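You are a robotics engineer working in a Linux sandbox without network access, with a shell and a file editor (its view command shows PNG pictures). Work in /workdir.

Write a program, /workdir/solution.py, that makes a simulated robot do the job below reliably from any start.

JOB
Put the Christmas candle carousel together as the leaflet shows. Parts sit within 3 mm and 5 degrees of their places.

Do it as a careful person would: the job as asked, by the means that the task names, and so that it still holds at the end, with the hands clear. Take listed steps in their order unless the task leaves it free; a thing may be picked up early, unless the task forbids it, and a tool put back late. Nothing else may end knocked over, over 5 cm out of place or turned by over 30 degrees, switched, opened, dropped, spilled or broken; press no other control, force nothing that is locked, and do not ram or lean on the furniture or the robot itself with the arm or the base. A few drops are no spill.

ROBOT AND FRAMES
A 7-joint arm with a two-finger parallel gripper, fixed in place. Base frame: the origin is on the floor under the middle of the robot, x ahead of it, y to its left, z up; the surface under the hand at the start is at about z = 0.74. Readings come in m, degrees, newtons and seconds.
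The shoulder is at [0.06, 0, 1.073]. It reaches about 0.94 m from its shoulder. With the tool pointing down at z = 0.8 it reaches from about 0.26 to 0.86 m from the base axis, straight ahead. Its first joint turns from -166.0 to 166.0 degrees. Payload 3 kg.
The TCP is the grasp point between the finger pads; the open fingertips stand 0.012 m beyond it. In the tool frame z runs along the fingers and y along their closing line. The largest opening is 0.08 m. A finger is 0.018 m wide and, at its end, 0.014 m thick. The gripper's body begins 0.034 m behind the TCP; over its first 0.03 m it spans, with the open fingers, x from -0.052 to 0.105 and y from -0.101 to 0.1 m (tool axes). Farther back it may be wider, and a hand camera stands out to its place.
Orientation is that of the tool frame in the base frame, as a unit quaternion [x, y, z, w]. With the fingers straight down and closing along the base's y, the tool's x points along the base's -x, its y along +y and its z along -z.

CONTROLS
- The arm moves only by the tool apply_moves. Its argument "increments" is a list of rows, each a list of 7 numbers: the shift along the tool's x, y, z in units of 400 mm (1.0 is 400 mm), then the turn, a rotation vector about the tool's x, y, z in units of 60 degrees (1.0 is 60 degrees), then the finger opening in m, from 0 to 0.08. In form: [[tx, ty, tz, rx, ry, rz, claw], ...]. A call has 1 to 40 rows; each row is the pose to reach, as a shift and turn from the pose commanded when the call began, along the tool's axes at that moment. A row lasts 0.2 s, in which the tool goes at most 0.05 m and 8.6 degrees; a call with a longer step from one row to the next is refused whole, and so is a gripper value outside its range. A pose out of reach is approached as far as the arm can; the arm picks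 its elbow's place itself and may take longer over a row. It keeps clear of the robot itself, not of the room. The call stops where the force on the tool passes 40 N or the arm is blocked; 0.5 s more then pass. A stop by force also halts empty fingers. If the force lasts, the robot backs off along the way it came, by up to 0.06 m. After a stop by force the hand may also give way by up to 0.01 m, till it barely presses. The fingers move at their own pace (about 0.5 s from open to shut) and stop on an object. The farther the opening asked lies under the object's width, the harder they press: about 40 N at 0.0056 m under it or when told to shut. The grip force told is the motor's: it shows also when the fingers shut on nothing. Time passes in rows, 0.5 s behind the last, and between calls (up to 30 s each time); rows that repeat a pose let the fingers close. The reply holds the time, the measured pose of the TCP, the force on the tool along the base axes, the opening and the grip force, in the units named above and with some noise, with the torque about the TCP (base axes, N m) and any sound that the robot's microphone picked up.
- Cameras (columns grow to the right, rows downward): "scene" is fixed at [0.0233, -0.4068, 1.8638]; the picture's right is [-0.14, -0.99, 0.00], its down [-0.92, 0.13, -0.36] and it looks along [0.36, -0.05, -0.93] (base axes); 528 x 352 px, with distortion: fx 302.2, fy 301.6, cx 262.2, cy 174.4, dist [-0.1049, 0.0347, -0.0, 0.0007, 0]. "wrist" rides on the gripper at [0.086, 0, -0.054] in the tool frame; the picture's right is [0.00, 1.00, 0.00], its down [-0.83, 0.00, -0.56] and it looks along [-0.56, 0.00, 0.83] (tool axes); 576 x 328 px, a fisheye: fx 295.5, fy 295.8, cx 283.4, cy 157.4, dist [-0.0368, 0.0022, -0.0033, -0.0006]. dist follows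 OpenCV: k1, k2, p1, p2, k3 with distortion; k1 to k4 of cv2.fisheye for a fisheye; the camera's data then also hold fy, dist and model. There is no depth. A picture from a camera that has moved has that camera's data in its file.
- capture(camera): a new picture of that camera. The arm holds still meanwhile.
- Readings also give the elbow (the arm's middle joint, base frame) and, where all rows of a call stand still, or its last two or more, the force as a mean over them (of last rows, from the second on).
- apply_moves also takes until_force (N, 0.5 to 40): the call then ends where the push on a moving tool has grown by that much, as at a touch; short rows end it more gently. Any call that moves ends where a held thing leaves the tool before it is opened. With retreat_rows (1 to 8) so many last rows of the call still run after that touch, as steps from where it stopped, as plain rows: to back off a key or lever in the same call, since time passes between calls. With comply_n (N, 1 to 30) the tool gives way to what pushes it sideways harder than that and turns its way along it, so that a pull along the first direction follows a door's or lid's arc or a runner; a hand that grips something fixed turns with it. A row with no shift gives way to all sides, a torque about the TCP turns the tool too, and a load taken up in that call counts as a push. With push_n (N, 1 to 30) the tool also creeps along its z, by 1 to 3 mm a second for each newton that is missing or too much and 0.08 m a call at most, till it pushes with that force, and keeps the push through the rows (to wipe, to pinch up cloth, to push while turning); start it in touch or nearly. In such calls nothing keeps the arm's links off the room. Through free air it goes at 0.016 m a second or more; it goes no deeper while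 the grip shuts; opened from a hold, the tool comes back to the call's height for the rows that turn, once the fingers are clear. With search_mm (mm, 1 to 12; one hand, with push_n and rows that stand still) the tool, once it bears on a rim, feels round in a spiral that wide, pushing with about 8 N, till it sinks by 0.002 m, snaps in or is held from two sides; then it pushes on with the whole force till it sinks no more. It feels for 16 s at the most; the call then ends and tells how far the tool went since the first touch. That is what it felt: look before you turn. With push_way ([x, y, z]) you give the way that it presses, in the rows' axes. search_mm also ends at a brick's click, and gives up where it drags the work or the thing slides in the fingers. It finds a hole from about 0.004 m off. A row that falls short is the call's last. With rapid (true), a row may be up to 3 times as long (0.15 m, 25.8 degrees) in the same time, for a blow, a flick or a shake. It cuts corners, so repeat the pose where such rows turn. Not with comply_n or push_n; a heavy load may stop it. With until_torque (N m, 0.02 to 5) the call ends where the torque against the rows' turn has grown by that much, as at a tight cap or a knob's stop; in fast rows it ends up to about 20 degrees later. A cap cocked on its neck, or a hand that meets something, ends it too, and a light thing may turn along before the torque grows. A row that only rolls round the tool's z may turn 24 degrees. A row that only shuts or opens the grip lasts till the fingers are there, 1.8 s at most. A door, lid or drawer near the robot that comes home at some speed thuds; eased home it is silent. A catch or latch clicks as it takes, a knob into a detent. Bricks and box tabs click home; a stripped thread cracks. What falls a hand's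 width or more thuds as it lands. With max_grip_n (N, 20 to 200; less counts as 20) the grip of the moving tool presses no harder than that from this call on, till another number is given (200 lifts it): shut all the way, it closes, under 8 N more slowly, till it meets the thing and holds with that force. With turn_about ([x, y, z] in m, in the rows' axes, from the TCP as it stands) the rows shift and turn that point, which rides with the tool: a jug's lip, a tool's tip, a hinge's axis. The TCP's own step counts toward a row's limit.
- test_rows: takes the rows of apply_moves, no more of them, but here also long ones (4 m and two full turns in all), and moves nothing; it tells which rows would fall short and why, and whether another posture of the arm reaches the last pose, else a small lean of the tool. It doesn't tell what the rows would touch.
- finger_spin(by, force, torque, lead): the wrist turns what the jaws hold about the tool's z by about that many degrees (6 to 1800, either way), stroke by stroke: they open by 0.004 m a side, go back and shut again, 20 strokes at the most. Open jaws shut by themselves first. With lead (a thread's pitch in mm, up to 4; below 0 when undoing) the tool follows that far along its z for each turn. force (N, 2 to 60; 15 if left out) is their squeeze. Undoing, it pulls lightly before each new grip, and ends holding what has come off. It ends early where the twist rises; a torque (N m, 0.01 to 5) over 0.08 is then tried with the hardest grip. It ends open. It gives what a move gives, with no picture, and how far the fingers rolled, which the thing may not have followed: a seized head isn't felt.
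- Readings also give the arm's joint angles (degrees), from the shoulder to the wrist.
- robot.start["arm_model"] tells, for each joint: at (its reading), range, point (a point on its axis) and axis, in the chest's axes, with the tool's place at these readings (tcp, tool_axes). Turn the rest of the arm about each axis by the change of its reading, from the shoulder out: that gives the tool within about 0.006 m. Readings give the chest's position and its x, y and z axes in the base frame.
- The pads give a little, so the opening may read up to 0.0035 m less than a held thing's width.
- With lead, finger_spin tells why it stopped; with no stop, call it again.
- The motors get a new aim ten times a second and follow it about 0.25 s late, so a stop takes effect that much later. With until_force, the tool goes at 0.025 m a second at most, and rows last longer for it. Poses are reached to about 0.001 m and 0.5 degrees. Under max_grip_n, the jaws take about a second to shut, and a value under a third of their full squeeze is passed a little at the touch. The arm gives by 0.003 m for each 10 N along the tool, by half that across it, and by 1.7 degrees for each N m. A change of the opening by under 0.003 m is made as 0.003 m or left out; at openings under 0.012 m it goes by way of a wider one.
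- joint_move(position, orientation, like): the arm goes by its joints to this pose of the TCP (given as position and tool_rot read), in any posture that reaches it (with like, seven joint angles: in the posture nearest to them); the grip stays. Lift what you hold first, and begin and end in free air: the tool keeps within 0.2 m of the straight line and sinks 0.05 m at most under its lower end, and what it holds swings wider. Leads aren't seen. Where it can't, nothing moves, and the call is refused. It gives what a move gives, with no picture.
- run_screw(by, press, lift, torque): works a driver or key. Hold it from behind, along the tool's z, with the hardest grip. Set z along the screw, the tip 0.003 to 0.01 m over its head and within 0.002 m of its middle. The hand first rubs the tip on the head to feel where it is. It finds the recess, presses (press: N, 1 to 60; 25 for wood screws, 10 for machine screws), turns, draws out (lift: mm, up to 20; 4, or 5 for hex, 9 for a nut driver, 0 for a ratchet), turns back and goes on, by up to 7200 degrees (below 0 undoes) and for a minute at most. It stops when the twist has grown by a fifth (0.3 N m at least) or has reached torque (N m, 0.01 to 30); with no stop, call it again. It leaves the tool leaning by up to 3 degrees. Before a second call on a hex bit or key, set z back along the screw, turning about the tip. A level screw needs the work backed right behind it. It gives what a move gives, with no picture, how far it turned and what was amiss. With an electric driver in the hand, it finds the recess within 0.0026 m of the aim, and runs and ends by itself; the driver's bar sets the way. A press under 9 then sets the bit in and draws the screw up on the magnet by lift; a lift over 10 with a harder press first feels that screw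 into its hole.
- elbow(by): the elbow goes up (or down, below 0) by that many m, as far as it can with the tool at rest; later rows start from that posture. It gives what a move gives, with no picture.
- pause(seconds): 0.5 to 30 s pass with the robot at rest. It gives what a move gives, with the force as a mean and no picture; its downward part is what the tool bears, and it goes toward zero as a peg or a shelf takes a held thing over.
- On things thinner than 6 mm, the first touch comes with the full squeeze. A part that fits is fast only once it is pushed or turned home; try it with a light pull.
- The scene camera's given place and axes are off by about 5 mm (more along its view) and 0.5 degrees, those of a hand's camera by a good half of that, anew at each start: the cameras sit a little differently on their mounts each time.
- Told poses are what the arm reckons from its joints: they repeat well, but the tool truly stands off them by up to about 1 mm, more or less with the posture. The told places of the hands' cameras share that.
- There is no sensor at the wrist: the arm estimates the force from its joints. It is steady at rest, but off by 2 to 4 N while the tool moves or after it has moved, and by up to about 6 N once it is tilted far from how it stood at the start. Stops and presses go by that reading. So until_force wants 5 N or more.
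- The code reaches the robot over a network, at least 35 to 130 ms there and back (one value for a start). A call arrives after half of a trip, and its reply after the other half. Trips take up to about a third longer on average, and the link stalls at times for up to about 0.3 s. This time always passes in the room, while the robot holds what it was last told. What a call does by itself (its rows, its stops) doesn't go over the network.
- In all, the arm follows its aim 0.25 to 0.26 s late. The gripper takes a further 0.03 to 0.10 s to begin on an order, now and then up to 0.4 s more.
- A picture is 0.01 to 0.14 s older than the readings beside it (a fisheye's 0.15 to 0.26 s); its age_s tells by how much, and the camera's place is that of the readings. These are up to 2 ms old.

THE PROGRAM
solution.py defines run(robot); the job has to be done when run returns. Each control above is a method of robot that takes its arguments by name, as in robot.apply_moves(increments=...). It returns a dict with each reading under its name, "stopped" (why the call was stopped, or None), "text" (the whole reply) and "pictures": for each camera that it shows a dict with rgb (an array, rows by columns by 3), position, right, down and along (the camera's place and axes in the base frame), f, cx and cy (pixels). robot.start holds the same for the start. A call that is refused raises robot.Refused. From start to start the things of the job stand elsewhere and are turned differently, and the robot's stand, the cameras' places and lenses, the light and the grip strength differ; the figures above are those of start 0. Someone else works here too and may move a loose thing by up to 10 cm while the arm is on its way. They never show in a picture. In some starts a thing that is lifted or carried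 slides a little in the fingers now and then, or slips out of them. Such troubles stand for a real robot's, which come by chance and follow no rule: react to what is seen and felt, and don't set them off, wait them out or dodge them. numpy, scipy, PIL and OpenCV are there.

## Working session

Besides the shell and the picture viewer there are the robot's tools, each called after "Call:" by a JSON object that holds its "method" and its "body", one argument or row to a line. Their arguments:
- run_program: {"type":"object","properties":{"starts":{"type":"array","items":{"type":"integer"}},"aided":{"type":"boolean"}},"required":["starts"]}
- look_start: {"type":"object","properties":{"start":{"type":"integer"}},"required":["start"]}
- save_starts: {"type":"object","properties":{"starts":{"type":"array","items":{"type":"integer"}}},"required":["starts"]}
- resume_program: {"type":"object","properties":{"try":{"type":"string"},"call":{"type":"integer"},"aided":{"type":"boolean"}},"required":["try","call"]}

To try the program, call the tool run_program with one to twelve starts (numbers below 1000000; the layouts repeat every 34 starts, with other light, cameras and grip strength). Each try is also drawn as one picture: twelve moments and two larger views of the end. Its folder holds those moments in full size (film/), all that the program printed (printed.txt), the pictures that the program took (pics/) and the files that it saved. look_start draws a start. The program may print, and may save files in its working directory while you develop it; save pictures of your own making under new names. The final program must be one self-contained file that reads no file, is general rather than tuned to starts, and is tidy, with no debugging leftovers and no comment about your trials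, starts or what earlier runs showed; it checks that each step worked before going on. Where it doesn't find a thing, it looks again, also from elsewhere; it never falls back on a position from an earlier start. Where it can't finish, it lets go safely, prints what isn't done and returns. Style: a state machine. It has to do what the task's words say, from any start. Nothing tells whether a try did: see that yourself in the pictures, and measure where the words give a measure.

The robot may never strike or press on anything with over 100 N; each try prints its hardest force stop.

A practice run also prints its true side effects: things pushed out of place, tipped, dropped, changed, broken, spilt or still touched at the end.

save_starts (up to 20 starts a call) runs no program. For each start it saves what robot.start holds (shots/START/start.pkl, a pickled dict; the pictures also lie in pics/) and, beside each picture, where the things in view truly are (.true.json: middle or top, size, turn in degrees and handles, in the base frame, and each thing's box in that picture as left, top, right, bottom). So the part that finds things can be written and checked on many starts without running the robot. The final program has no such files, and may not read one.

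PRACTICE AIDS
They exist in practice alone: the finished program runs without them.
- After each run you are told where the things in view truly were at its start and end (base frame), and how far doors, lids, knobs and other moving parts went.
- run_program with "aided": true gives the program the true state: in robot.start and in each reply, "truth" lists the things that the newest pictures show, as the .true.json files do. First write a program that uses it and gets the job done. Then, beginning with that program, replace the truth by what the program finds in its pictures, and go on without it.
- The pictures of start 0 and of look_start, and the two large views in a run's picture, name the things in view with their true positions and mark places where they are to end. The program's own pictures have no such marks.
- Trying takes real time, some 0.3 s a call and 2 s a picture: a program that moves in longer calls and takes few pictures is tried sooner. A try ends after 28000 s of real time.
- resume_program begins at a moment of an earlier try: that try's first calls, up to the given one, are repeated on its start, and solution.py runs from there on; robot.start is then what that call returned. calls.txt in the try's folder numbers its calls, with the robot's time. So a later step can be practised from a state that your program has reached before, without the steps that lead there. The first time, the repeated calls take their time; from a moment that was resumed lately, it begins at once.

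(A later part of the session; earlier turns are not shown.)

```bash
cd /workdir && cat src/i_job.py
```

```text
# ---------------------------------------------------------------- the job

class Job:
    """A state machine: each state is a method that returns the next one."""

    PATIENCE, ROUNDS, DETOUR_COST = 8, 80, 5.0
    # Where each try at a seat aims, in mm along and across the camera's view.
    NUDGES = ((0, 0), (0, 0), (0.8, 0), (-0.8, 0), (1.7, 0), (-1.7, 0), (0, 0.7), (0, -0.7), (2.7, 0), (-2.7, 0))

    def __init__(self, robot):
        self.robot, self.arm = robot, Arm(robot)
        self.scene = View(robot.start["pictures"]["scene"])
        self.bench = Bench(table_top([self.scene]))
        self.planner = Planner(self.arm.kinematics, self.bench)
        self.mount = inverse(self.arm.tool) @ View.told(robot.start["pictures"]["wrist"])
        self.centred = False
        self.plan = self.held = None
        self.troubles = self.pokes = self.rounds = 0

    def run(self, state):
        while state:
            try:
                state = state()
            except (Trouble, self.robot.Refused) as trouble:
                print(f"{state.__name__}: {trouble}")
                self.troubles += 1
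                state = None if state == self.finish else self.finish if self.troubles > self.PATIENCE + 3 else self.recover
        for step in STEPS:
            count = sum(seat not in self.bench.seated for seat in step)
            if count:
                print(f"Not done: {count} x {' or '.join(step[0].names)} on the {step[0].carrier}")

    # ---- looking

    def look(self):
        self.arm.rest()
        picture = self.robot.capture(camera="wrist")["pictures"]["wrist"]
        view = View(picture, self.arm.tool @ self.mount, self.arm.tool, self.arm.opening, 1.5 if self.bench.bodies else 4, self.bench.table)
        if self.held is not None:
            self.check_grip()
            view.hand.append(Body(self.plan.part.name, self.plan.part.shape, view.tool @ self.held))
        return view

    def overlook(self, point, yaw=0):
        """A view of a point on the table from high above."""
        shoulder, height = self.arm.kinematics.shoulder, 0.39 if self.held is None else 0.47
        bearing, distance = heading(point[:2] - shoulder[:2]), np.linalg.norm(point[:2] - shoulder[:2])
        for limit in (0.56, 0.5, 0.44):
            radius = np.clip(distance, 0.44, limit) if yaw else np.clip(distance - 0.12, 0.33, limit)
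            axes = hand_axes(bearing + yaw, -20 if yaw else np.clip(np.degrees(np.arctan2(distance - radius, height)) - 29, -22, 15))
            eye = shoulder * (1, 1, 0) + radius * toward(bearing) + (TABLE + height) * Z
            tool = pose(eye - axes @ self.mount[:3, 3], axes)
            joints, strain = self.arm.kinematics.postures([tool])
            if np.isfinite(strain[0]):
                break
        self.travel(tool, joints[0], TABLE + 0.29)
        return self.look()

    def look_round(self, point, spread=0.13):
        left = np.cross(Z, unit(point * (1, 1, 0)))
        return [self.overlook(point + side * left + self.jitter()) for side in (-spread, spread)]

    def tour(self):
        """Views of the whole table."""
        table = self.bench.table
        middle, along = table.mean(0), unit(max(np.diff(table, axis=0), key=np.linalg.norm))
        back = along[::-1] * (1, -1) * np.sign(along[::-1] * (1, -1) @ middle)
        front, left = middle + back * ((table - middle) @ back).min(), back[::-1] * (-1, 1)
        stations = ((0.3, 0.14, 0), (0.42, 0.38, 0), (0.14, 0.38, 0), (-0.14, 0.38, 0), (-0.42, 0.38, 0),
                    (-0.3, 0.14, 0), (-0.1, 0.22, -85), (0.1, 0.22, 85))
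        return [self.overlook(front + side * left + depth * back + self.jitter()[:2], yaw) for side, depth, yaw in stations]

    def jitter(self):
        """Makes a repeated look come from elsewhere."""
        return self.planner.random.uniform(-0.025, 0.025, 3) * min(self.troubles, 3)

    def expect(self, views, body):
        if not self.bench.locate(views, body):
            if body in self.bench.loose(*GRIPS):
                self.bench.bodies.remove(body)
            raise Trouble(f"the {body.name} is not where it was")

    def check_grip(self):
        if self.held is not None and self.arm.opening < 0.4 * self.plan.grip.width:
            self.held = self.bench.in_hand = None
            raise Trouble(f"the {self.plan.part.name} has left the fingers")

    def measure_hold(self, view):
        """Finds how the part lies in the fingers now. One view tells little of a slim part's depth, so a slide has to be plain."""
        load = view.hand[-1]
        expected = best = load.pose
        upright = pose(view.tool[:3, 3], hand_axes(heading(view.tool[:3, 1]) - 90))
        quality = max(0.2, agreement([view], load, self.bench.bodies))
        usual = (0.6, 0.3 if self.centred else 2, 0.6, 0.7, 1 if load.name in PERIODS else 0.03, 0.5)
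        notes = [quality] #dev
        for slack, tries, gain in ((usual, 1, 0.02), ((1, 0.3, 3, 0.7, 0.03, 0.5), 4, 0.1), ((3, 0.5, 3, 2, 6, 1), 8, 0.12)):
            load.expect(expected, slack, upright)
            result = refit([view], load, self.bench.bodies, 0.75, tries)
            notes.append(result) #dev
            if result > quality + gain:
                best, quality = load.pose, result
        load.pose = best
        change = inverse(view.tool) @ best @ inverse(self.held)
        log("hold", change[:3, 3] / MM, np.degrees(spin_of(change)), np.array(notes + [0]), 'foot', (change @ self.held - self.held)[:3, 3] / MM, self.arm.opening / MM)
        if not self.centred and quality > 0.7:
            # The fingers centre what they hold, so a sideways offset is the camera's.
            centring, self.centred = pose(-change[1, 3] * Y), True
            self.mount, change = centring @ self.mount, centring @ change
        self.held = change @ self.held
        self.plan.part.pose = load.pose = view.tool @ self.held

    # ---- moving

    def travel(self, goal, joints, floor=TABLE + 0.12):
        load = np.zeros((0, 3)) if self.held is None else place(self.held, self.plan.part.shape.points[::5])
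        up, stops, down = self.planner.route((self.arm.aim, self.arm.joints), (goal, joints), load, floor)
        self.arm.move(*up[1:])
        for stop in stops:
            self.arm.jump(*stop)
        self.arm.move(*down[1:], until_force=15)

    def target(self, height=0.0):
        """The tool's pose with the held part that high above its goal."""
        goal = self.plan.goal
        if self.plan.seat:
            return self.bench.carrier(self.plan.seat).pose @ shifted(goal, height * Z) @ inverse(self.held)
        return shifted(goal, height * Z) @ inverse(self.held)

    def height(self):
        return (self.arm.tool - self.target())[2, 3]

    def lower(self, height, step, force):
        """Goes straight down to that height above the goal, or till the part bears on something."""
        way = self.target(height)[2, 3] - self.arm.aim[2, 3]
        if way < 0:
            self.arm.glide(shifted(self.arm.aim, way * Z), step=step, until_force=force)
        log("lower", force, (self.arm.tool - self.target())[:3, 3] / MM, self.arm.force, bool(self.arm.stopped))

    def let_go(self):
        self.arm.fingers(max(self.arm.opening, self.plan.grip.width) + PLAY, 3)
        self.plan.part.pose, self.held, self.bench.in_hand = self.arm.tool @ self.held, None, None
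        self.bench.bodies.append(self.plan.part)
        self.arm.move(stand_off(self.arm.aim), step=0.015)

    def adopt(self, plan):
        if np.isinf(plan.cost):
            raise Trouble(f"there is no way to handle the {plan.part.name}")
        self.plan, self.pokes = plan, 0
        if plan.seat:
            self.plan = plan._replace(goal=inverse(self.bench.carrier(plan.seat).pose) @ plan.goal)
        log("PLAN", plan.part.name, plan.part.centre, plan.cost, 'seat' if plan.seat else 'TABLE', plan.grip.after[:3, 3] / MM, 'lean', np.degrees(np.arcsin(-plan.grip.after[2, 0])), 'roll', apart(plan.grip.before, plan.grip.after)[1], plan.pick_joints, plan.goal_joints)
        return self.pick if self.held is None else self.carry

    def find_again(self, part):
        self.bench.bodies.remove(part)
        self.bench.review(self.look_round(part.centre))
        log("found", [(body.centre, Rotation.from_matrix(body.pose[:3, :3]).as_euler("xyz", True).round()) for body in self.bench.bodies[-1:]])
        return self.choose

    # ---- states

    def survey(self):
        """Finds the table and all on it, and fits the camera's place on the hand."""
        bench, shoulder = self.bench, self.arm.kinematics.shoulder[:2]
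        views = [self.overlook(shoulder + 0.48 * unit(bench.table.mean(0) - shoulder))]
        bench.table = table_top([self.scene] + views)
        views += self.tour()
        bench.table = table_top(views)
        for view in views:
            view.table = bench.table
        for _ in range(2):
            bench.bodies = []
            bench.seek(views)
            standing = [body for body in bench.named("base", *GRIPS) if body.name != "vane" and body.pose[2, 2] > 0.99]
            for body in standing:
                body.expect(pose((*body.position[:2], 0), turn(Z, heading(body.pose[:3, 0]))) @ resting(body.shape, *RESTS[body.name][0]),
                            (5, 5, 0.01, 0.01, 0.01, 8))
            self.mount = self.mount @ fit(views, standing, bench.bodies, (5, 3, 2), (4, 4, 4, 0.5, 0.5, 0.5))
        log("survey", len(bench.bodies), self.mount[:3, 3] / MM, min(agreement(views, b, bench.bodies) for b in bench.bodies))
        return self.choose

    def choose(self):
        """Plans the next part of the leaflet; one that cannot go straight to its seat is first laid down elsewhere."""
        bench, planner, seats = self.bench, self.planner, self.bench.open_seats()
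        self.rounds += 1
        if self.troubles > self.PATIENCE or self.rounds > self.ROUNDS:
            return self.finish
        if not seats:
            return self.inspect
        names, whim = [name for name in seats[0].names if bench.loose(name)], 0.7 * max(0, self.troubles - 1)
        if not names or not bench.named(seats[0].carrier):
            raise Trouble(f"not in sight: {', '.join(bench.missing())}")
        for part in filter(planner.crowded, bench.loose(*GRIPS)):
            plan = planner.lay_aside(part, whim)
            if np.isfinite(plan.cost) and self.troubles < 4:
                return self.adopt(plan)
        if seats[0] in ROTOR["turntable"] and planner.spin_for(seats):
            return self.spin
        goals = planner.seat_goals(seats)
        plan = cheapest(planner.best(bench.loose(name), goals, GRIPS[name], whim) for name in names)
        if plan.cost > self.DETOUR_COST:
            aside = cheapest(planner.lay_aside(part, whim) for part in bench.loose(*names))
            if np.isinf(plan.cost) and names == ["vane"] and self.troubles % 3 < 2 and any(map(planner.topple, bench.loose("vane"))):
                return self.topple
            if aside.cost + self.DETOUR_COST < plan.cost:
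                plan = aside
        return self.adopt(plan)

    def topple(self):
        """Tips over a vane that stands on its edge."""
        vane = next(filter(self.planner.topple, self.bench.loose("vane")))
        path, joints = self.planner.topple(vane)
        self.arm.fingers(0.004)
        self.travel(stand_off(path[0]), joints)
        known = vane.centre
        self.expect([self.look()], vane)
        self.arm.move(*(shifted(tool, (vane.centre - known) * (1, 1, 0)) for tool in path), step=0.005, until_force=10)
        self.arm.move(stand_off(self.arm.aim))
        log("TOPPLED")
        return self.find_again(vane)

    def spin(self):
        """Turns the turntable by its shaft till an empty peg faces the arm."""
        turntable, seats = self.bench.named("turntable")[0], self.bench.open_seats()
        degrees = self.planner.spin_for(seats)
        grip = pose((0, 0, 0.128), hand_axes(heading(turntable.position - self.arm.kinematics.shoulder) + 45 - degrees / 2))
        above = stand_off(shifted(grip, turntable.position))
        self.arm.fingers(0.04)
        self.travel(above, self.arm.kinematics.postures([above])[0][0])
        self.expect([self.look()], turntable)
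        self.arm.move(shifted(grip, turntable.position), until_force=10)
        self.arm.fingers(0.014, 4)
        self.arm.move(*(turning(turntable.position, share * degrees) @ self.arm.aim for share in (0.5, 1)))
        self.arm.fingers(0.03, 3)
        self.arm.move(stand_off(self.arm.aim), step=0.015)
        self.bench.move(turntable, turning(turntable.position, degrees))
        self.expect([self.look()], turntable)
        log("SPUN", degrees)
        return self.choose

    def pick(self):
        """Looks at the part from close by, grips it and lifts it."""
        part, grip = self.plan.part, self.plan.grip
        planned = settled(part) @ grip.before
        self.arm.fingers(grip.width + PLAY)
        self.travel(stand_off(planned), self.plan.pick_joints)
        views = [self.look()]
        self.expect(views, part)
        tool = settled(part) @ grip.before
        if np.any(np.greater(apart(planned, tool), (0.01, 10))):
            return self.choose
        self.arm.move(stand_off(tool))
        self.arm.move(tool, step=0.01, until_force=10)
        self.expect(views + [self.look()], part)
        self.arm.fingers(0, 4)
        offset = inverse(self.arm.tool) @ settled(part) @ grip.before
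        log("grasp", self.arm.opening / MM, offset[:3, 3] / MM, np.degrees(spin_of(offset)), self.arm.force)
        if not max(0.4 * grip.width, grip.width - 4 * MM) < self.arm.opening < grip.width + 6 * MM:
            raise Trouble(f"the fingers missed the {part.name}")
        self.held = pose(offset[:3, 3] * (1, 0, 1), spin(spin_of(offset) * Y)) @ inverse(grip.after)
        self.bench.bodies.remove(part)
        self.bench.in_hand = part.name
        self.arm.move(shifted(self.arm.aim, 0.05 * Z), step=0.01)
        self.measure_hold(self.look())
        return self.carry

    def carry(self):
        goal = self.target(0.045 + self.plan.seat.depth if self.plan.seat else 0.04)
        self.travel(goal, self.arm.kinematics.solve([goal], [self.plan.goal_joints], 16)[0][0])
        return self.align if self.plan.seat else self.set_down

    def align(self):
        """Comes down to just above the seat, comparing the held part with the carrier on the way."""
        seat = self.plan.seat
        for gap in (8 * MM, 3 * MM):
            view = self.look()
            self.expect([view], self.bench.carrier(seat))
            self.measure_hold(view)
            ahead = turn(Z, heading(self.arm.tool[:3, 1]) - 90)
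            goal = shifted(self.target(seat.depth + gap), ahead @ (*self.NUDGES[self.pokes], 0) * MM)
            if apart(self.arm.aim, goal)[1] > 20:
                raise Trouble(f"the {self.plan.part.name} or its seat has turned")
            self.arm.move(shifted(goal, max(0, self.arm.aim[2, 3] - goal[2, 3]) * Z), goal, step=0.01, degrees=4, rest=1)
        return self.push

    def push(self):
        """Feels whether the part enters, and only then presses it home."""
        depth = self.plan.seat.depth
        self.lower(depth - 8 * MM, 1.2 * MM, 6)
        if self.height() < depth - 4.5 * MM:
            for force, gap in ((7, 0.8 * MM), (16, 1.4 * MM), (28, 2.8 * MM)):
                self.lower(-force * 0.5 * MM, 2 * MM, force)
                if self.height() < gap:
                    return self.release
        self.pokes += 1
        self.arm.move(shifted(self.arm.aim, (depth + 0.02 - self.height()) * Z), step=0.006)
        if self.pokes == len(self.NUDGES):
            raise Trouble(f"the {self.plan.part.name} does not go in")
        return self.align

    def release(self):
        """Lets go and sees whether the part sits."""
        seat, part = self.plan.seat, self.plan.part
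        self.let_go()
        part.pose, self.bench.seated[seat] = self.bench.carrier(seat).pose @ self.plan.goal, part
        views = [self.look()]
        self.bench.locate(views, self.bench.carrier(seat))
        if not self.bench.confirm(views, seat):
            raise Trouble(f"the {part.name} does not sit")
        # The base stands on the table, so a height that it seems to have is the camera's error.
        self.mount = shifted(self.mount, 0.4 * (self.bench.named("base")[0].position[2] - TABLE) * Z)
        log("SEATED", part.name, "pokes", self.pokes, self.mount[2, 3] / MM)
        self.troubles = 0
        return self.choose

    def set_down(self):
        self.measure_hold(self.look())
        self.arm.move(self.target(0.012), step=0.01)
        self.lower(0, 2 * MM, 6)
        self.let_go()
        return self.find_again(self.plan.part)

    def recover(self):
        """Backs away and looks at how things are now, near by at first and then all over the table."""
        self.arm.rest()
        spot = self.arm.tool[:3, 3]
        self.check_grip()
        if self.held is None and self.arm.claw < self.arm.opening + MM:
            self.arm.fingers(self.arm.opening + PLAY / 2, 3)
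        if spot[2] < TABLE + 0.25:
            self.arm.glide(stand_off(self.arm.aim), step=0.015)
        if not self.bench.bodies:
            return self.survey
        self.bench.review(self.look_round(spot))
        if self.bench.missing() or self.troubles % 3 == 0:
            views = self.tour()
            for seat in self.bench.open_seats():
                for part in self.bench.loose(*seat.names):
                    self.bench.bodies.remove(part)
            self.bench.review(views)
        return self.choose if self.held is None else self.reconsider

    def reconsider(self):
        """Plans anew with the part in the hand; after repeated trouble it is laid down, to be gripped afresh."""
        part, seats = self.plan.part, self.bench.open_seats()
        self.measure_hold(self.look())
        hold = [Grip(inverse(self.held), inverse(self.held), self.plan.grip.width, 0.0)]
        plan = None
        if self.troubles < 3 and seats and part.name in seats[0].names:
            plan = self.planner.best([part], self.planner.seat_goals(seats), hold)
        if plan is None or np.isinf(plan.cost):
            plan = self.planner.best([part], self.planner.table_goals(part), hold)
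        return self.adopt(plan)

    def inspect(self):
        self.bench.review(self.look_round(self.bench.named("base")[0].centre, 0.2))
        return self.choose if self.bench.open_seats() else self.finish

    def finish(self):
        """Puts down whatever is still held and lifts the hand clear."""
        if self.held is not None:
            self.arm.glide(shifted(self.arm.aim, (TABLE - self.arm.aim[2, 3]) * Z), step=0.004, until_force=6)
            self.let_go()
        while self.arm.tool[2, 3] < TABLE + 0.27:
            self.arm.move(stand_off(self.arm.aim))


def run(robot):
    job = Job(robot)
    job.run(job.survey)
```

```bash
cd /workdir && cat src/h_plan.py src/g_arm.py
```

```text
# ---------------------------------------------------------------- planning

# The tool's pose in the part's frame before and after the fingers shut, the part's width there, and a price.
Grip = namedtuple("Grip", "before after width cost")
# A part's pose in a seat or, with no seat, on the table.
Goal = namedtuple("Goal", "seat pose cost")
Plan = namedtuple("Plan", "cost part grip pick_joints seat goal goal_joints")
PLAY, STANDOFF = 10 * MM, 60 * MM


def grips(spot, width, cost, azimuths=range(0, 360, 15), leans=(0, 15, -15, 30, -30, 45), frames=(np.eye(4),), rolls=(0,)):
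    """Grips at a spot (mm) in each frame; `rolls` are angles about its x axis that the shutting fingers put right."""
    result = []
    for frame, azimuth, lean, roll in itertools.product(frames, azimuths, leans, rolls):
        tool = pose(turn(Z, azimuth) @ spot * MM, hand_axes(azimuth, lean))
        result.append(Grip(frame @ pose(axes=turn(X, roll)) @ tool, frame @ tool, width * MM, cost + (lean / 35) ** 2 + (roll / 16) ** 2))
    return result


BLOCK = pose((22 * MM, 0, 6.8 * MM))
GRIPS = {
    "turntable": grips((0, 0, 122), 16, 0),
    "singer": grips((0, 0, 46), 15, 0, leans=(0, 20, 35, 40, 45)),
    "snowman": grips((0, 0, 41), 17.6, 0, leans=(0, 20, 35, 40, 45)),
    "post": grips((0, 0, 97), 17.6, 0),
    "cross": grips((0, 0, 14), 13, 0, (0,), (0,), ring(38, 4)) + grips((0, 0, 16), 13, 1.5, (0, 180), (0, 15, -15), ring(38, 4)),
    "candle": grips((0, 0, 55), 13.6, 0),
    "hub": grips((0, 0, 17), 53.8, 0),
    "vane": [grip for height in (7, 9) for grip in grips((0, 0, height), 11.6, (height - 7) / 4, (0,), (0, 10, -10), (BLOCK,),
                                                         (0, 7, -7, 14, -14, 19, 25, 30))],
}

# All grips, with those that serve only to lay a part down elsewhere; and the rests in which it may be let go there, with prices.
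ALL_GRIPS = GRIPS | {
    "vane": GRIPS["vane"] + grips((0, 0, 8), 11.6, 0.5, (0, 180), (0, 10, -10, 22, -22), (BLOCK,), (0, 10, -10, 20, 30))
    + grips((0, 0, 7), 13.2, 0.5, (0, 180), (0, 15, -15), [BLOCK @ pose(axes=turn(X, roll)) for roll in (90, -90)], (0, 14, -14))
    + grips((0, 0, 15.2), 39.9, 1, (90, 270), (0,), (BLADE @ pose((15.2 * MM, 0, 0)),))
    + grips((0, 0, 10.7), 9.6, 1.5, (0, 180), (0,), [pose((0, 0, -13 * MM), turn(X, roll) @ turn(Z, 90)) for roll in (90, -90)], (11, -11))
    + grips((0, 0, 0), 9.6, 0.5, (90, 270), (45, -45, 60, -60), (pose((0, 0, -16 * MM), turn(X, 180)),)),
}
RELEASES = {"vane": {(-25, 12, 1): 0.0, (-18, 12, 1): 0.3, (-8, 10, 1): 1.5, (-89, -5, 2): 5.0, (89, -5, 2): 5.0}}


def skin(xs, ys, zs, spacing):
    """Points on the faces of a box; sizes in mm."""
    grid = np.stack(np.meshgrid(*(np.linspace(a, b, 2 + int(abs(b - a) / spacing)) for a, b in (xs, ys, zs))), -1)
    outer = np.ones(grid.shape[:3], bool)
    outer[1:-1, 1:-1, 1:-1] = False
    return grid[outer] * MM


FINGER_POINTS = np.vstack([skin((-9, 9), (0, 14), (-10, 12), 6), skin((-10, 10), (6, 20), (-20, -14), 7), skin((-10, 10), (10, 27), (-34, -25), 7)])
HAND_POINTS = np.vstack([skin((-21, 21), (-101, 101), (-60, -34), 9), skin((-31, 31), (-102, 102), (-100, -68), 12),
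                         skin((-52, -20), (-16, 16), (-82, -46), 9), skin((72, 106), (-15, 15), (-90, -53), 9),
                         skin((30, 72), (-15, 15), (-100, -78), 12), skin((-44, 44), (-90, 44), (-210, -106), 22)])
BALL_POINTS = unit(skin((-1, 1), (-1, 1), (-1, 1), 1.5))


class Relief:
    """The heights of all that stands on the table, grown sideways by each of several margins."""

    CELL, MARGINS, COSTS = 2 * MM, np.array([2, 4, 8, 20]) * MM, np.array([np.inf, 3.0, 1.0, 0.25, 0.0])

    def __init__(self, bodies, table):
        self.corner = table.min(0) - 0.05
        heights = np.full(((table.max(0) + 0.05 - self.corner) / self.CELL).astype(int), TABLE, np.float32)
        self.maps = [heights]
        for body in bodies:
            points = place(body.pose, body.shape.points)
            low, high = np.transpose(self.cells(np.array([points.min(0), points.max(0)])))
            cells, eye = pixel_grid(low, high + 1, 1), body.centre + 100 * Z
            rays = unit(np.insert(self.corner + cells * self.CELL, 2, TABLE, 1) - eye)
            heights[tuple(cells.T)] = np.maximum(heights[tuple(cells.T)], eye[2] + rays[:, 2] * cast([body], eye, rays)[0])
        self.maps = [cv2.dilate(heights, cv2.getStructuringElement(cv2.MORPH_ELLIPSE, (2 * round(margin / self.CELL) + 1,) * 2))
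                     for margin in self.MARGINS]

    def cells(self, points):
        cells = np.clip((points[..., :2] - self.corner) / self.CELL + 0.5, 0, np.array(self.maps[0].shape) - 1).astype(int)
        return cells[..., 0], cells[..., 1]

    def cost(self, points, headroom=1.0):
        """The price of each set of points for coming near things; `headroom` is the share of a margin needed above them."""
        cells = self.cells(points)
        return self.COSTS[sum((points[..., 2] - heights[cells]).min(-1) > max(MM, headroom * margin)
                              for heights, margin in zip(self.maps, self.MARGINS))]

    def arm_cost(self, kinematics, joints):
        _, points, axes = kinematics.forward(joints)
        elbow, wrist, last = points[:, 3], points[:, 5], points[:, 6] - 0.1 * axes[:, 6]
        centres = [last, wrist + 0.065 * axes[:, 5], wrist - 0.065 * axes[:, 5]] + [wrist + share * (elbow - wrist) for share in (0, 0.2, 0.4, 0.7)]
        return self.cost((np.stack(centres, 1)[:, :, None] + 0.07 * BALL_POINTS).reshape(len(joints), -1, 3))


def placed(tools, points):
    return points @ tools[:, :3, :3].transpose(0, 2, 1) + tools[:, None, :3, 3]


def finger_points(openings):
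    finger = FINGER_POINTS + np.reshape(openings, (-1, 1, 1)) / 2 * Y
    return np.concatenate([finger, finger * (1, -1, 1)], 1)


def stand_off(tool):
    """The pose from which the open fingers slide down along their pads to this one."""
    return shifted(tool, STANDOFF * unit(Z - tool[2, 1] * tool[:3, 1]))


class Planner:
    """Chooses parts, grips, seats and ways so that the arm is at ease and keeps clear of things."""

    SPIN_COST, ELBOW_ROOM = 1.0, 0.25

    def __init__(self, kinematics, bench):
        self.kinematics, self.bench = kinematics, bench
        self.random = np.random.default_rng(0)

    def relief(self, without=(), extra=()):
        return Relief([body for body in (*self.bench.bodies, *extra) if body not in without], self.bench.table)

    def rate(self, relief, tools, openings):
        """The price of each tool pose, and the posture in which the arm stands off from it."""
        _, first, back = np.unique(np.round(tools.reshape(-1, 16) + 0.1234567, 4), axis=0, return_index=True, return_inverse=True)
        tools, openings = tools[first], openings[first]
        costs, joints = np.full(len(tools), np.inf), np.zeros((len(tools), 7))
        for part in np.array_split(np.flatnonzero(tools[:, 2, 2] < -0.3), 1 + len(tools) // 300):
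            costs[part] = (relief.cost(placed(tools[part], finger_points(openings[part])), 0)
                           + relief.cost(placed(tools[part], HAND_POINTS), 0.5))
        free = np.flatnonzero(np.isfinite(costs))
        if len(free):
            low, low_strain = self.kinematics.postures(tools[free])
            above = np.array([stand_off(tool) for tool in tools[free]])
            joints[free], strain = self.kinematics.solve(above, low, 16)
            costs[free] += np.maximum(strain, low_strain) + relief.arm_cost(self.kinematics, low)
            costs[free[np.isinf(relief.cost(placed(above, HAND_POINTS), 0.5))]] = np.inf
        return costs[back], joints[back]

    def best(self, parts, goals, choices, whim=0.0):
        """The cheapest plan to bring one of some like parts to one of the goals; `whim` is a random extra price on grips."""
        before, after, widths, prices = map(np.array, zip(*choices))
        prices = prices + whim * self.random.random(len(prices)) + np.array([[goal.cost] for goal in goals])
        tools = np.concatenate([goal.pose @ after for goal in goals])
        goal_costs, goal_joints = self.rate(self.relief(parts[:1] * (len(parts) == 1)), tools, np.tile(widths + PLAY, len(goals)))
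        plans = []
        for part in parts:
            pick_costs, pick_joints = 0.0, [None]
            if part in self.bench.bodies:
                pick_costs, pick_joints = self.rate(self.relief([part]), settled(part) @ before, widths + PLAY)
            costs = goal_costs.reshape(prices.shape) + prices + pick_costs
            goal, grip = np.unravel_index(costs.argmin(), costs.shape)
            plans.append(Plan(costs.min(), part, choices[grip], pick_joints[grip], *goals[goal][:2], goal_joints[costs.argmin()]))
        return cheapest(plans)

    def turn_costs(self, name, frame, seats):
        """For each seat of the turntable or hub, and each 15 degrees of its turn: how much dearer it is to fill than at best."""
        relief = self.relief(self.bench.stack(self.bench.named(name)[0]), [Body(name, SHAPES[name], frame)])
        first = ROTOR[name][0]
        _, after, widths, prices = map(np.array, zip(*GRIPS[first.names[-1]]))
        tools = np.concatenate([frame @ turned @ first.frame @ after for turned in ring(0, 24)])
        costs = np.minimum(20, (self.rate(relief, tools, np.tile(widths + PLAY, 24))[0].reshape(24, -1) + prices).min(1))
        return np.array([np.roll(costs, -round(heading(seat.frame[:3, 0]) / 15)) for seat in seats]) - costs.min()

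    def spin_for(self, seats):
        """By how many degrees to turn the turntable so that a figure's seat is easy to reach."""
        costs = self.turn_costs("turntable", self.bench.carrier(seats[0]).pose, seats)
        turns = wrap(15.0 * np.arange(24))
        best = np.argmin(np.minimum(costs, self.SPIN_COST).sum(0) + np.abs(turns) / 2000)
        return turns[best] if costs[:, 0].min() > self.SPIN_COST else 0.0

    def seat_goals(self, seats):
        name, carrier = seats[0].names[0], self.bench.carrier(seats[0])
        turns = ring(0, 360 // seats[0].period)
        costs = np.zeros(len(turns))
        if name in ROTOR:
            later = self.turn_costs(name, carrier.pose @ seats[0].frame, ROTOR[name])
            costs = np.minimum(later, self.SPIN_COST if name == "turntable" else np.inf).sum(0)
        return [Goal(seat, carrier.pose @ seat.frame @ turned, cost) for seat in seats for turned, cost in zip(turns, costs - costs.min())]

    def table_goals(self, part):
        """Poses for a part at the roomiest spot in easy reach."""
        table = self.bench.table
        spots = np.insert(pixel_grid(table.min(0), table.max(0), 0.02), 2, TABLE, 1)
        spots = spots[np.linalg.norm(spots - self.bench.named("base")[0].position, axis=1) > self.ELBOW_ROOM + 0.02]
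        others = np.vstack([place(body.pose, body.shape.points[::9]) for body in self.bench.bodies if body is not part])
        room = np.minimum(KDTree(others[:, :2]).query(spots[:, :2])[0], inset(table, spots))
        reach = np.linalg.norm((spots - self.kinematics.shoulder)[:, :2], axis=1)
        way = np.linalg.norm(spots - part.centre, axis=1)
        spot = spots[np.argmax(np.minimum(room, 0.13) - 1.5 * (reach - 0.5) ** 2 - 0.03 * way)]
        frames = [(turned @ resting(part.shape, *rest), cost)
                  for turned in ring(0, 12) for rest, cost in RELEASES.get(part.name, {(0, 0, 0): 0.0}).items()]
        return [Goal(None, shifted(frame, (spot - place(frame, part.shape.centre)) * (1, 1, 0)), cost) for frame, cost in frames]

    def lay_aside(self, part, whim):
        return self.best([part], self.table_goals(part), ALL_GRIPS[part.name], whim)

    def crowded(self, part):
        """Whether a part that can be gripped now will be too near the carousel for that when its turn comes."""
        base = self.bench.named("base")[0]
        if np.linalg.norm(part.centre - base.centre) > self.ELBOW_ROOM:
            return False
        before, _, widths, prices = map(np.array, zip(*ALL_GRIPS[part.name]))
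        now, later = (np.min(prices + self.rate(self.relief([part], extra), settled(part) @ before, widths + PLAY)[0])
                      for extra in ([], [Body("carousel", carousel_shape(part.name), base.pose)]))
        return later > now + 3

    def topple(self, vane):
        """For a vane on its edge: a path on which the shut fingers lay it flat, and the posture to begin in; else None."""
        frame = settled(vane)
        if abs(frame[2, 1]) < 0.9:
            return None
        edge = place(frame @ BLADE, np.array([80, -21 * np.sign(frame[2, 1]), 0]) * MM)
        way, relief, choices = heading(-frame[:3, 2]), self.relief([vane]), []
        for azimuth, half in ((0, 9), (90, 14), (180, 9), (270, 14)):
            path = np.array([pose(edge + ((ahead - half) * toward(way) + (up + 12) * Z) * MM, hand_axes(way + azimuth))
                             for ahead, up in ((-28 if frame[2, 1] > 0 else 0, 31), (8, 30), (20, 24), (28, 14))])
            costs, joints = self.rate(relief, path, np.zeros(len(path)))
            choices.append((costs.max(), path, joints[0]))
        cost, path, joints = min(choices, key=lambda choice: choice[0])
        return (path, joints) if np.isfinite(cost) else None

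    def ladder(self, relief, points, tool, joints):
        """Poses with postures that lead up from a tool pose: straight up or, where that strains the arm, toward its middle reach."""
        shoulder, rungs = self.kinematics.shoulder, [(tool, joints)]
        easings = np.array(list(itertools.product((0, 0.015, 0.035), (0, 0.25))))
        while tool[2, 3] < TABLE + 0.42:
            outward = (tool[:3, 3] - 0.2 * tool[:3, 2] - shoulder) * (1, 1, 0)
            aside, upright = unit(0.48 * unit(outward) - outward), spin_of(swing(tool[:3, 2], -Z))
            tools = np.array([pose(tool[:3, 3] + 0.04 * Z + shift * aside, spin(share * upright) @ tool[:3, :3]) for shift, share in easings])
            postures, strain = self.kinematics.solve(tools, [joints] * len(tools), 12)
            costs = strain + easings @ (30, 2)
            costs[1:] += 4 * relief.cost(placed(tools[1:], points) - 0.02 * Z)
            costs[np.abs(postures - joints).max(1) > 30] = np.inf
            if np.isinf(costs.min()):
                break
            tool, joints = tools[costs.argmin()], postures[costs.argmin()]
            rungs.append((tool, joints))
        return rungs

    def route(self, start, end, load, floor):
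        """Poses that lead up from the start, poses with postures between which the joints swing clear, and poses down to the end."""
        relief, points = self.relief(), np.vstack([HAND_POINTS, finger_points(0.08)[0], finger_points(0.02)[0], load])
        ladders = [self.ladder(relief, points, *start), self.ladder(relief, points, *end)]
        best, least = None, np.inf
        for detour, height in itertools.product((False, True), np.arange(floor, TABLE + 0.46, 0.04)):
            up, down = (rungs[:1 + sum(tool[2, 3] < height for tool, _ in rungs)] for rungs in ladders)
            stops = [up[-1], down[-1]]
            if detour:
                high = [(heading(tool[:2, 3] - self.kinematics.shoulder[:2]), 0, 0, 105, 0, 75, joints[6]) for tool, joints in stops]
                stops[1:1] = zip(self.kinematics.forward(high)[0], np.array(high))
            path = np.vstack([np.linspace(first[1], second[1], 40) for first, second in zip(stops, stops[1:])])
            nearness = relief.cost(placed(self.kinematics.forward(path)[0], points), 2).max()
            cost = 4 * nearness + 0.3 * relief.arm_cost(self.kinematics, path).max() + 0.5 * detour + height - floor
            if cost < least:
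                best, least = ([tool for tool, _ in up], stops[1:], [tool for tool, _ in down[::-1]]), cost
            if cost < 0.5:
                break
        if least > 5:
            raise Trouble("the arm finds no clear way")
        log("route", least, len(best[1])) if least > 0.5 else 0
        return best


def cheapest(plans):
    return min(plans, key=lambda plan: plan.cost)


# ---------------------------------------------------------------- the arm

class Trouble(Exception):
    """A step did not work out."""


def hand_axes(azimuth, lean=0.0):
    """Fingers down, camera looking toward the azimuth; a positive lean swings the fingers that way."""
    return turn(Z, azimuth) @ turn(Y, -lean) @ np.diag([-1.0, 1.0, -1.0])


class Kinematics:
    """Forward and inverse kinematics for many postures at once; angles in degrees."""

    def __init__(self, start):
        model, chest = start["arm_model"], np.array(start["chest position"])
        self.zero = np.array(model["at"], float)
        self.low, self.high = np.array(model["range"], float).T
        self.points, self.axes = np.array(model["point"]) + chest, unit(model["axis"])
        self.tool = pose(start["position"], Rotation.from_quat(start["tool_rot"]).as_matrix())
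        self.shoulder = self.points[0]

    def forward(self, joints):
        """Tool poses, and a point and the direction of each joint's axis."""
        angles = np.radians(np.atleast_2d(joints) - self.zero)
        frames = np.tile(np.eye(4), (len(angles), 1, 1))
        step, points, axes = frames.copy(), [], []
        for point, axis, a in zip(self.points, self.axes, angles.T[:, :, None, None]):
            points.append(frames[:, :3, :3] @ point + frames[:, :3, 3])
            axes.append(frames[:, :3, :3] @ axis)
            skew = np.cross(np.eye(3), axis)
            step[:, :3, :3] = np.eye(3) + np.sin(a) * skew + (1 - np.cos(a)) * (skew @ skew)
            step[:, :3, 3] = point - step[:, :3, :3] @ point
            frames = frames @ step
        return frames @ self.tool, np.stack(points, 1), np.stack(axes, 1)

    def strain(self, joints):
        """Per joint: how awkward a posture is."""
        near_limit = np.maximum(0, 1 - np.minimum(joints - self.low, self.high - joints) / (20, 20, 20, 14, 20, 25, 25))
        result = 3 * near_limit ** 2 + (joints / (1e3, 1e3, 50, 1e3, 75, 1e3, 1e3)) ** 2
        result[..., 3] += 3 * np.maximum(0, np.maximum((52 - joints[..., 3]) / 25, (joints[..., 3] - 158) / 14)) ** 2
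        result[..., 5] += 0.5 * np.exp(-(joints[..., 5] / 15) ** 2)
        return result

    def solve(self, goals, joints, rounds=36):
        """Postures near the given ones that reach the goals, and their strain (infinite where none does)."""
        goals, joints = np.array(goals), np.array(joints, float)
        low, high, free = self.low + (3, 3, 3, 25, 3, 4, 10), self.high - (4, 4, 4, 4, 4, 4, 10), np.ones(joints.shape)
        for count in range(rounds):
            tools, points, axes = self.forward(joints)
            twists = Rotation.from_matrix(goals[:, :3, :3] @ tools[:, :3, :3].transpose(0, 2, 1)).as_rotvec()
            error = np.hstack([goals[:, :3, 3] - tools[:, :3, 3], 0.3 * twists])
            slopes = np.concatenate([np.cross(axes, tools[:, None, :3, 3] - points), 0.3 * axes], 2) * free[:, :, None]
            ease = 2 * (self.strain(joints - 0.5) - self.strain(joints + 0.5)) * (count < rounds - 6)
            ease /= np.maximum(1, np.abs(ease).max(1, keepdims=True) / 0.15)
            wanted = error - np.einsum("njk,nj->nk", slopes, ease)
            square = slopes.transpose(0, 2, 1) @ slopes + 2e-4 * np.eye(6)
            step = ease + (slopes @ np.linalg.solve(square, wanted[:, :, None]))[:, :, 0]
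            step *= np.minimum(1, 0.4 / (np.abs(step).max(1, keepdims=True) + 1e-9))
            moved = joints + np.degrees(step)
            joints = np.clip(moved, low, high)
            free = (moved > low) & (moved < high)
        return joints, np.where(np.linalg.norm(error, axis=1) < 0.5 * MM, self.strain(joints).sum(1), np.inf)

    def postures(self, goals):
        """The easiest posture for each goal, and its strain."""
        goals = np.array(goals)
        bearing, seeds = heading((goals[:, :3, 3] - self.shoulder).T), []
        roll = wrap(bearing - heading(goals[:, :3, 1].T) + 135) - 45
        for side, pitch in ((0, 25), (-1, 25), (1, 25), (-1, -25), (1, -25)):
            seed = np.tile([60.0 * side, pitch, -65 * side, 130, 1.4 * pitch * side, 50, 0], (len(goals), 1))
            seed[:, 0] += bearing
            seed[:, 6] = np.clip(roll, self.low[6] + 15, self.high[6] - 15)
            seeds.append(seed)
        joints, strain = self.solve(np.tile(goals, (len(seeds), 1, 1)), np.vstack(seeds))
        best = strain.reshape(len(seeds), -1).argmin(0) * len(goals) + np.arange(len(goals))
        return joints[best], strain[best]


class Arm:
    """Moves the tool to poses in the base frame and keeps the newest readings."""

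    def __init__(self, robot):
        self.robot = robot
        self.kinematics = Kinematics(robot.start)
        self.claw = 0.08
        self._read(robot.start)
        self.aim = self.tool

    def _read(self, reply):
        self.tool = pose(reply["position"], Rotation.from_quat(reply["tool_rot"]).as_matrix())
        self.joints = np.array(reply["joint angles"], float)
        self.force = np.array(reply.get("mean force", reply["contact_force"]), float) #dev
        self.opening = reply["width"]
        self.text = reply["text"]
        self.short = "out of reach" in self.text
        self.stopped = reply["stopped"]
        log("HEARD", [line for line in self.text.split("\n") if "sound" in line.lower() or "heard" in line.lower()]) if "sound" in self.text.lower() or "heard" in self.text.lower() else 0
        if self.stopped or self.short:
            self.aim = self.tool

    def _rows(self, goals, **options):
        steps = [inverse(self.aim) @ goal for goal in goals]
        rows = [[*map(float, step[:3, 3] / 0.4), *map(float, np.degrees(spin_of(step)) / 60), float(self.claw)]
                for step in steps]
        reply = self.robot.apply_moves(increments=rows, **options)
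        path, self.aim = [self.aim, *goals], goals[-1]
        self._read(reply)
        if "on the row's line" in self.text:
            self.aim = min(map(self._nearest, path, goals), key=lambda frame: apart(frame, self.tool))

    def _nearest(self, start, end):
        way = (end - start)[:3, 3]
        return between(start, end, np.clip((self.tool - start)[:3, 3] @ way / (way @ way + 1e-12), 0, 1))

    def glide(self, *goals, step=0.042, degrees=7.5, rest=0, **options):
        """Goes through the goals in straight lines; tells whether it got to the last."""
        path = [self.aim]
        for goal in goals:
            start = path[-1]
            distance, bend = apart(start, goal)
            count = max(1, int(np.ceil(max(distance / step, bend / degrees))))
            path += [between(start, goal, (k + 1) / count) for k in range(count)]
        path = path[1:] + path[-1:] * rest
        for first in range(0, len(path), 40):
            self._rows(path[first:first + 40], **options)
            if self.stopped or self.short:
                return False
        return True

    def move(self, *goals, **options):
        """Like glide, through what should be free air."""
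        if goals and not self.glide(*goals, **options):
            raise Trouble(self.stopped or "the pose is out of reach")

    def jump(self, goal, joints):
        """Goes by the joints, a long way in stages."""
        stages = np.linspace(self.joints, joints, 2 + int(np.abs((joints - self.joints) / (50, 60, 60, 80, 120, 90, 200)).max()))[1:]
        for tool, like in zip([*self.kinematics.forward(stages)[0][:-1], goal], stages):
            reply = self.robot.joint_move(position=tool[:3, 3].tolist(), like=like.tolist(),
                                          orientation=Rotation.from_matrix(tool[:3, :3]).as_quat().tolist())
            self.aim = tool
            self._read(reply)
            if self.stopped:
                raise Trouble(self.stopped)

    def rest(self):
        self._read(self.robot.pause(seconds=0.5))

    def fingers(self, opening, rest=1):
        self.claw = min(0.08, opening)
        self.glide(self.aim, rest=rest)
```

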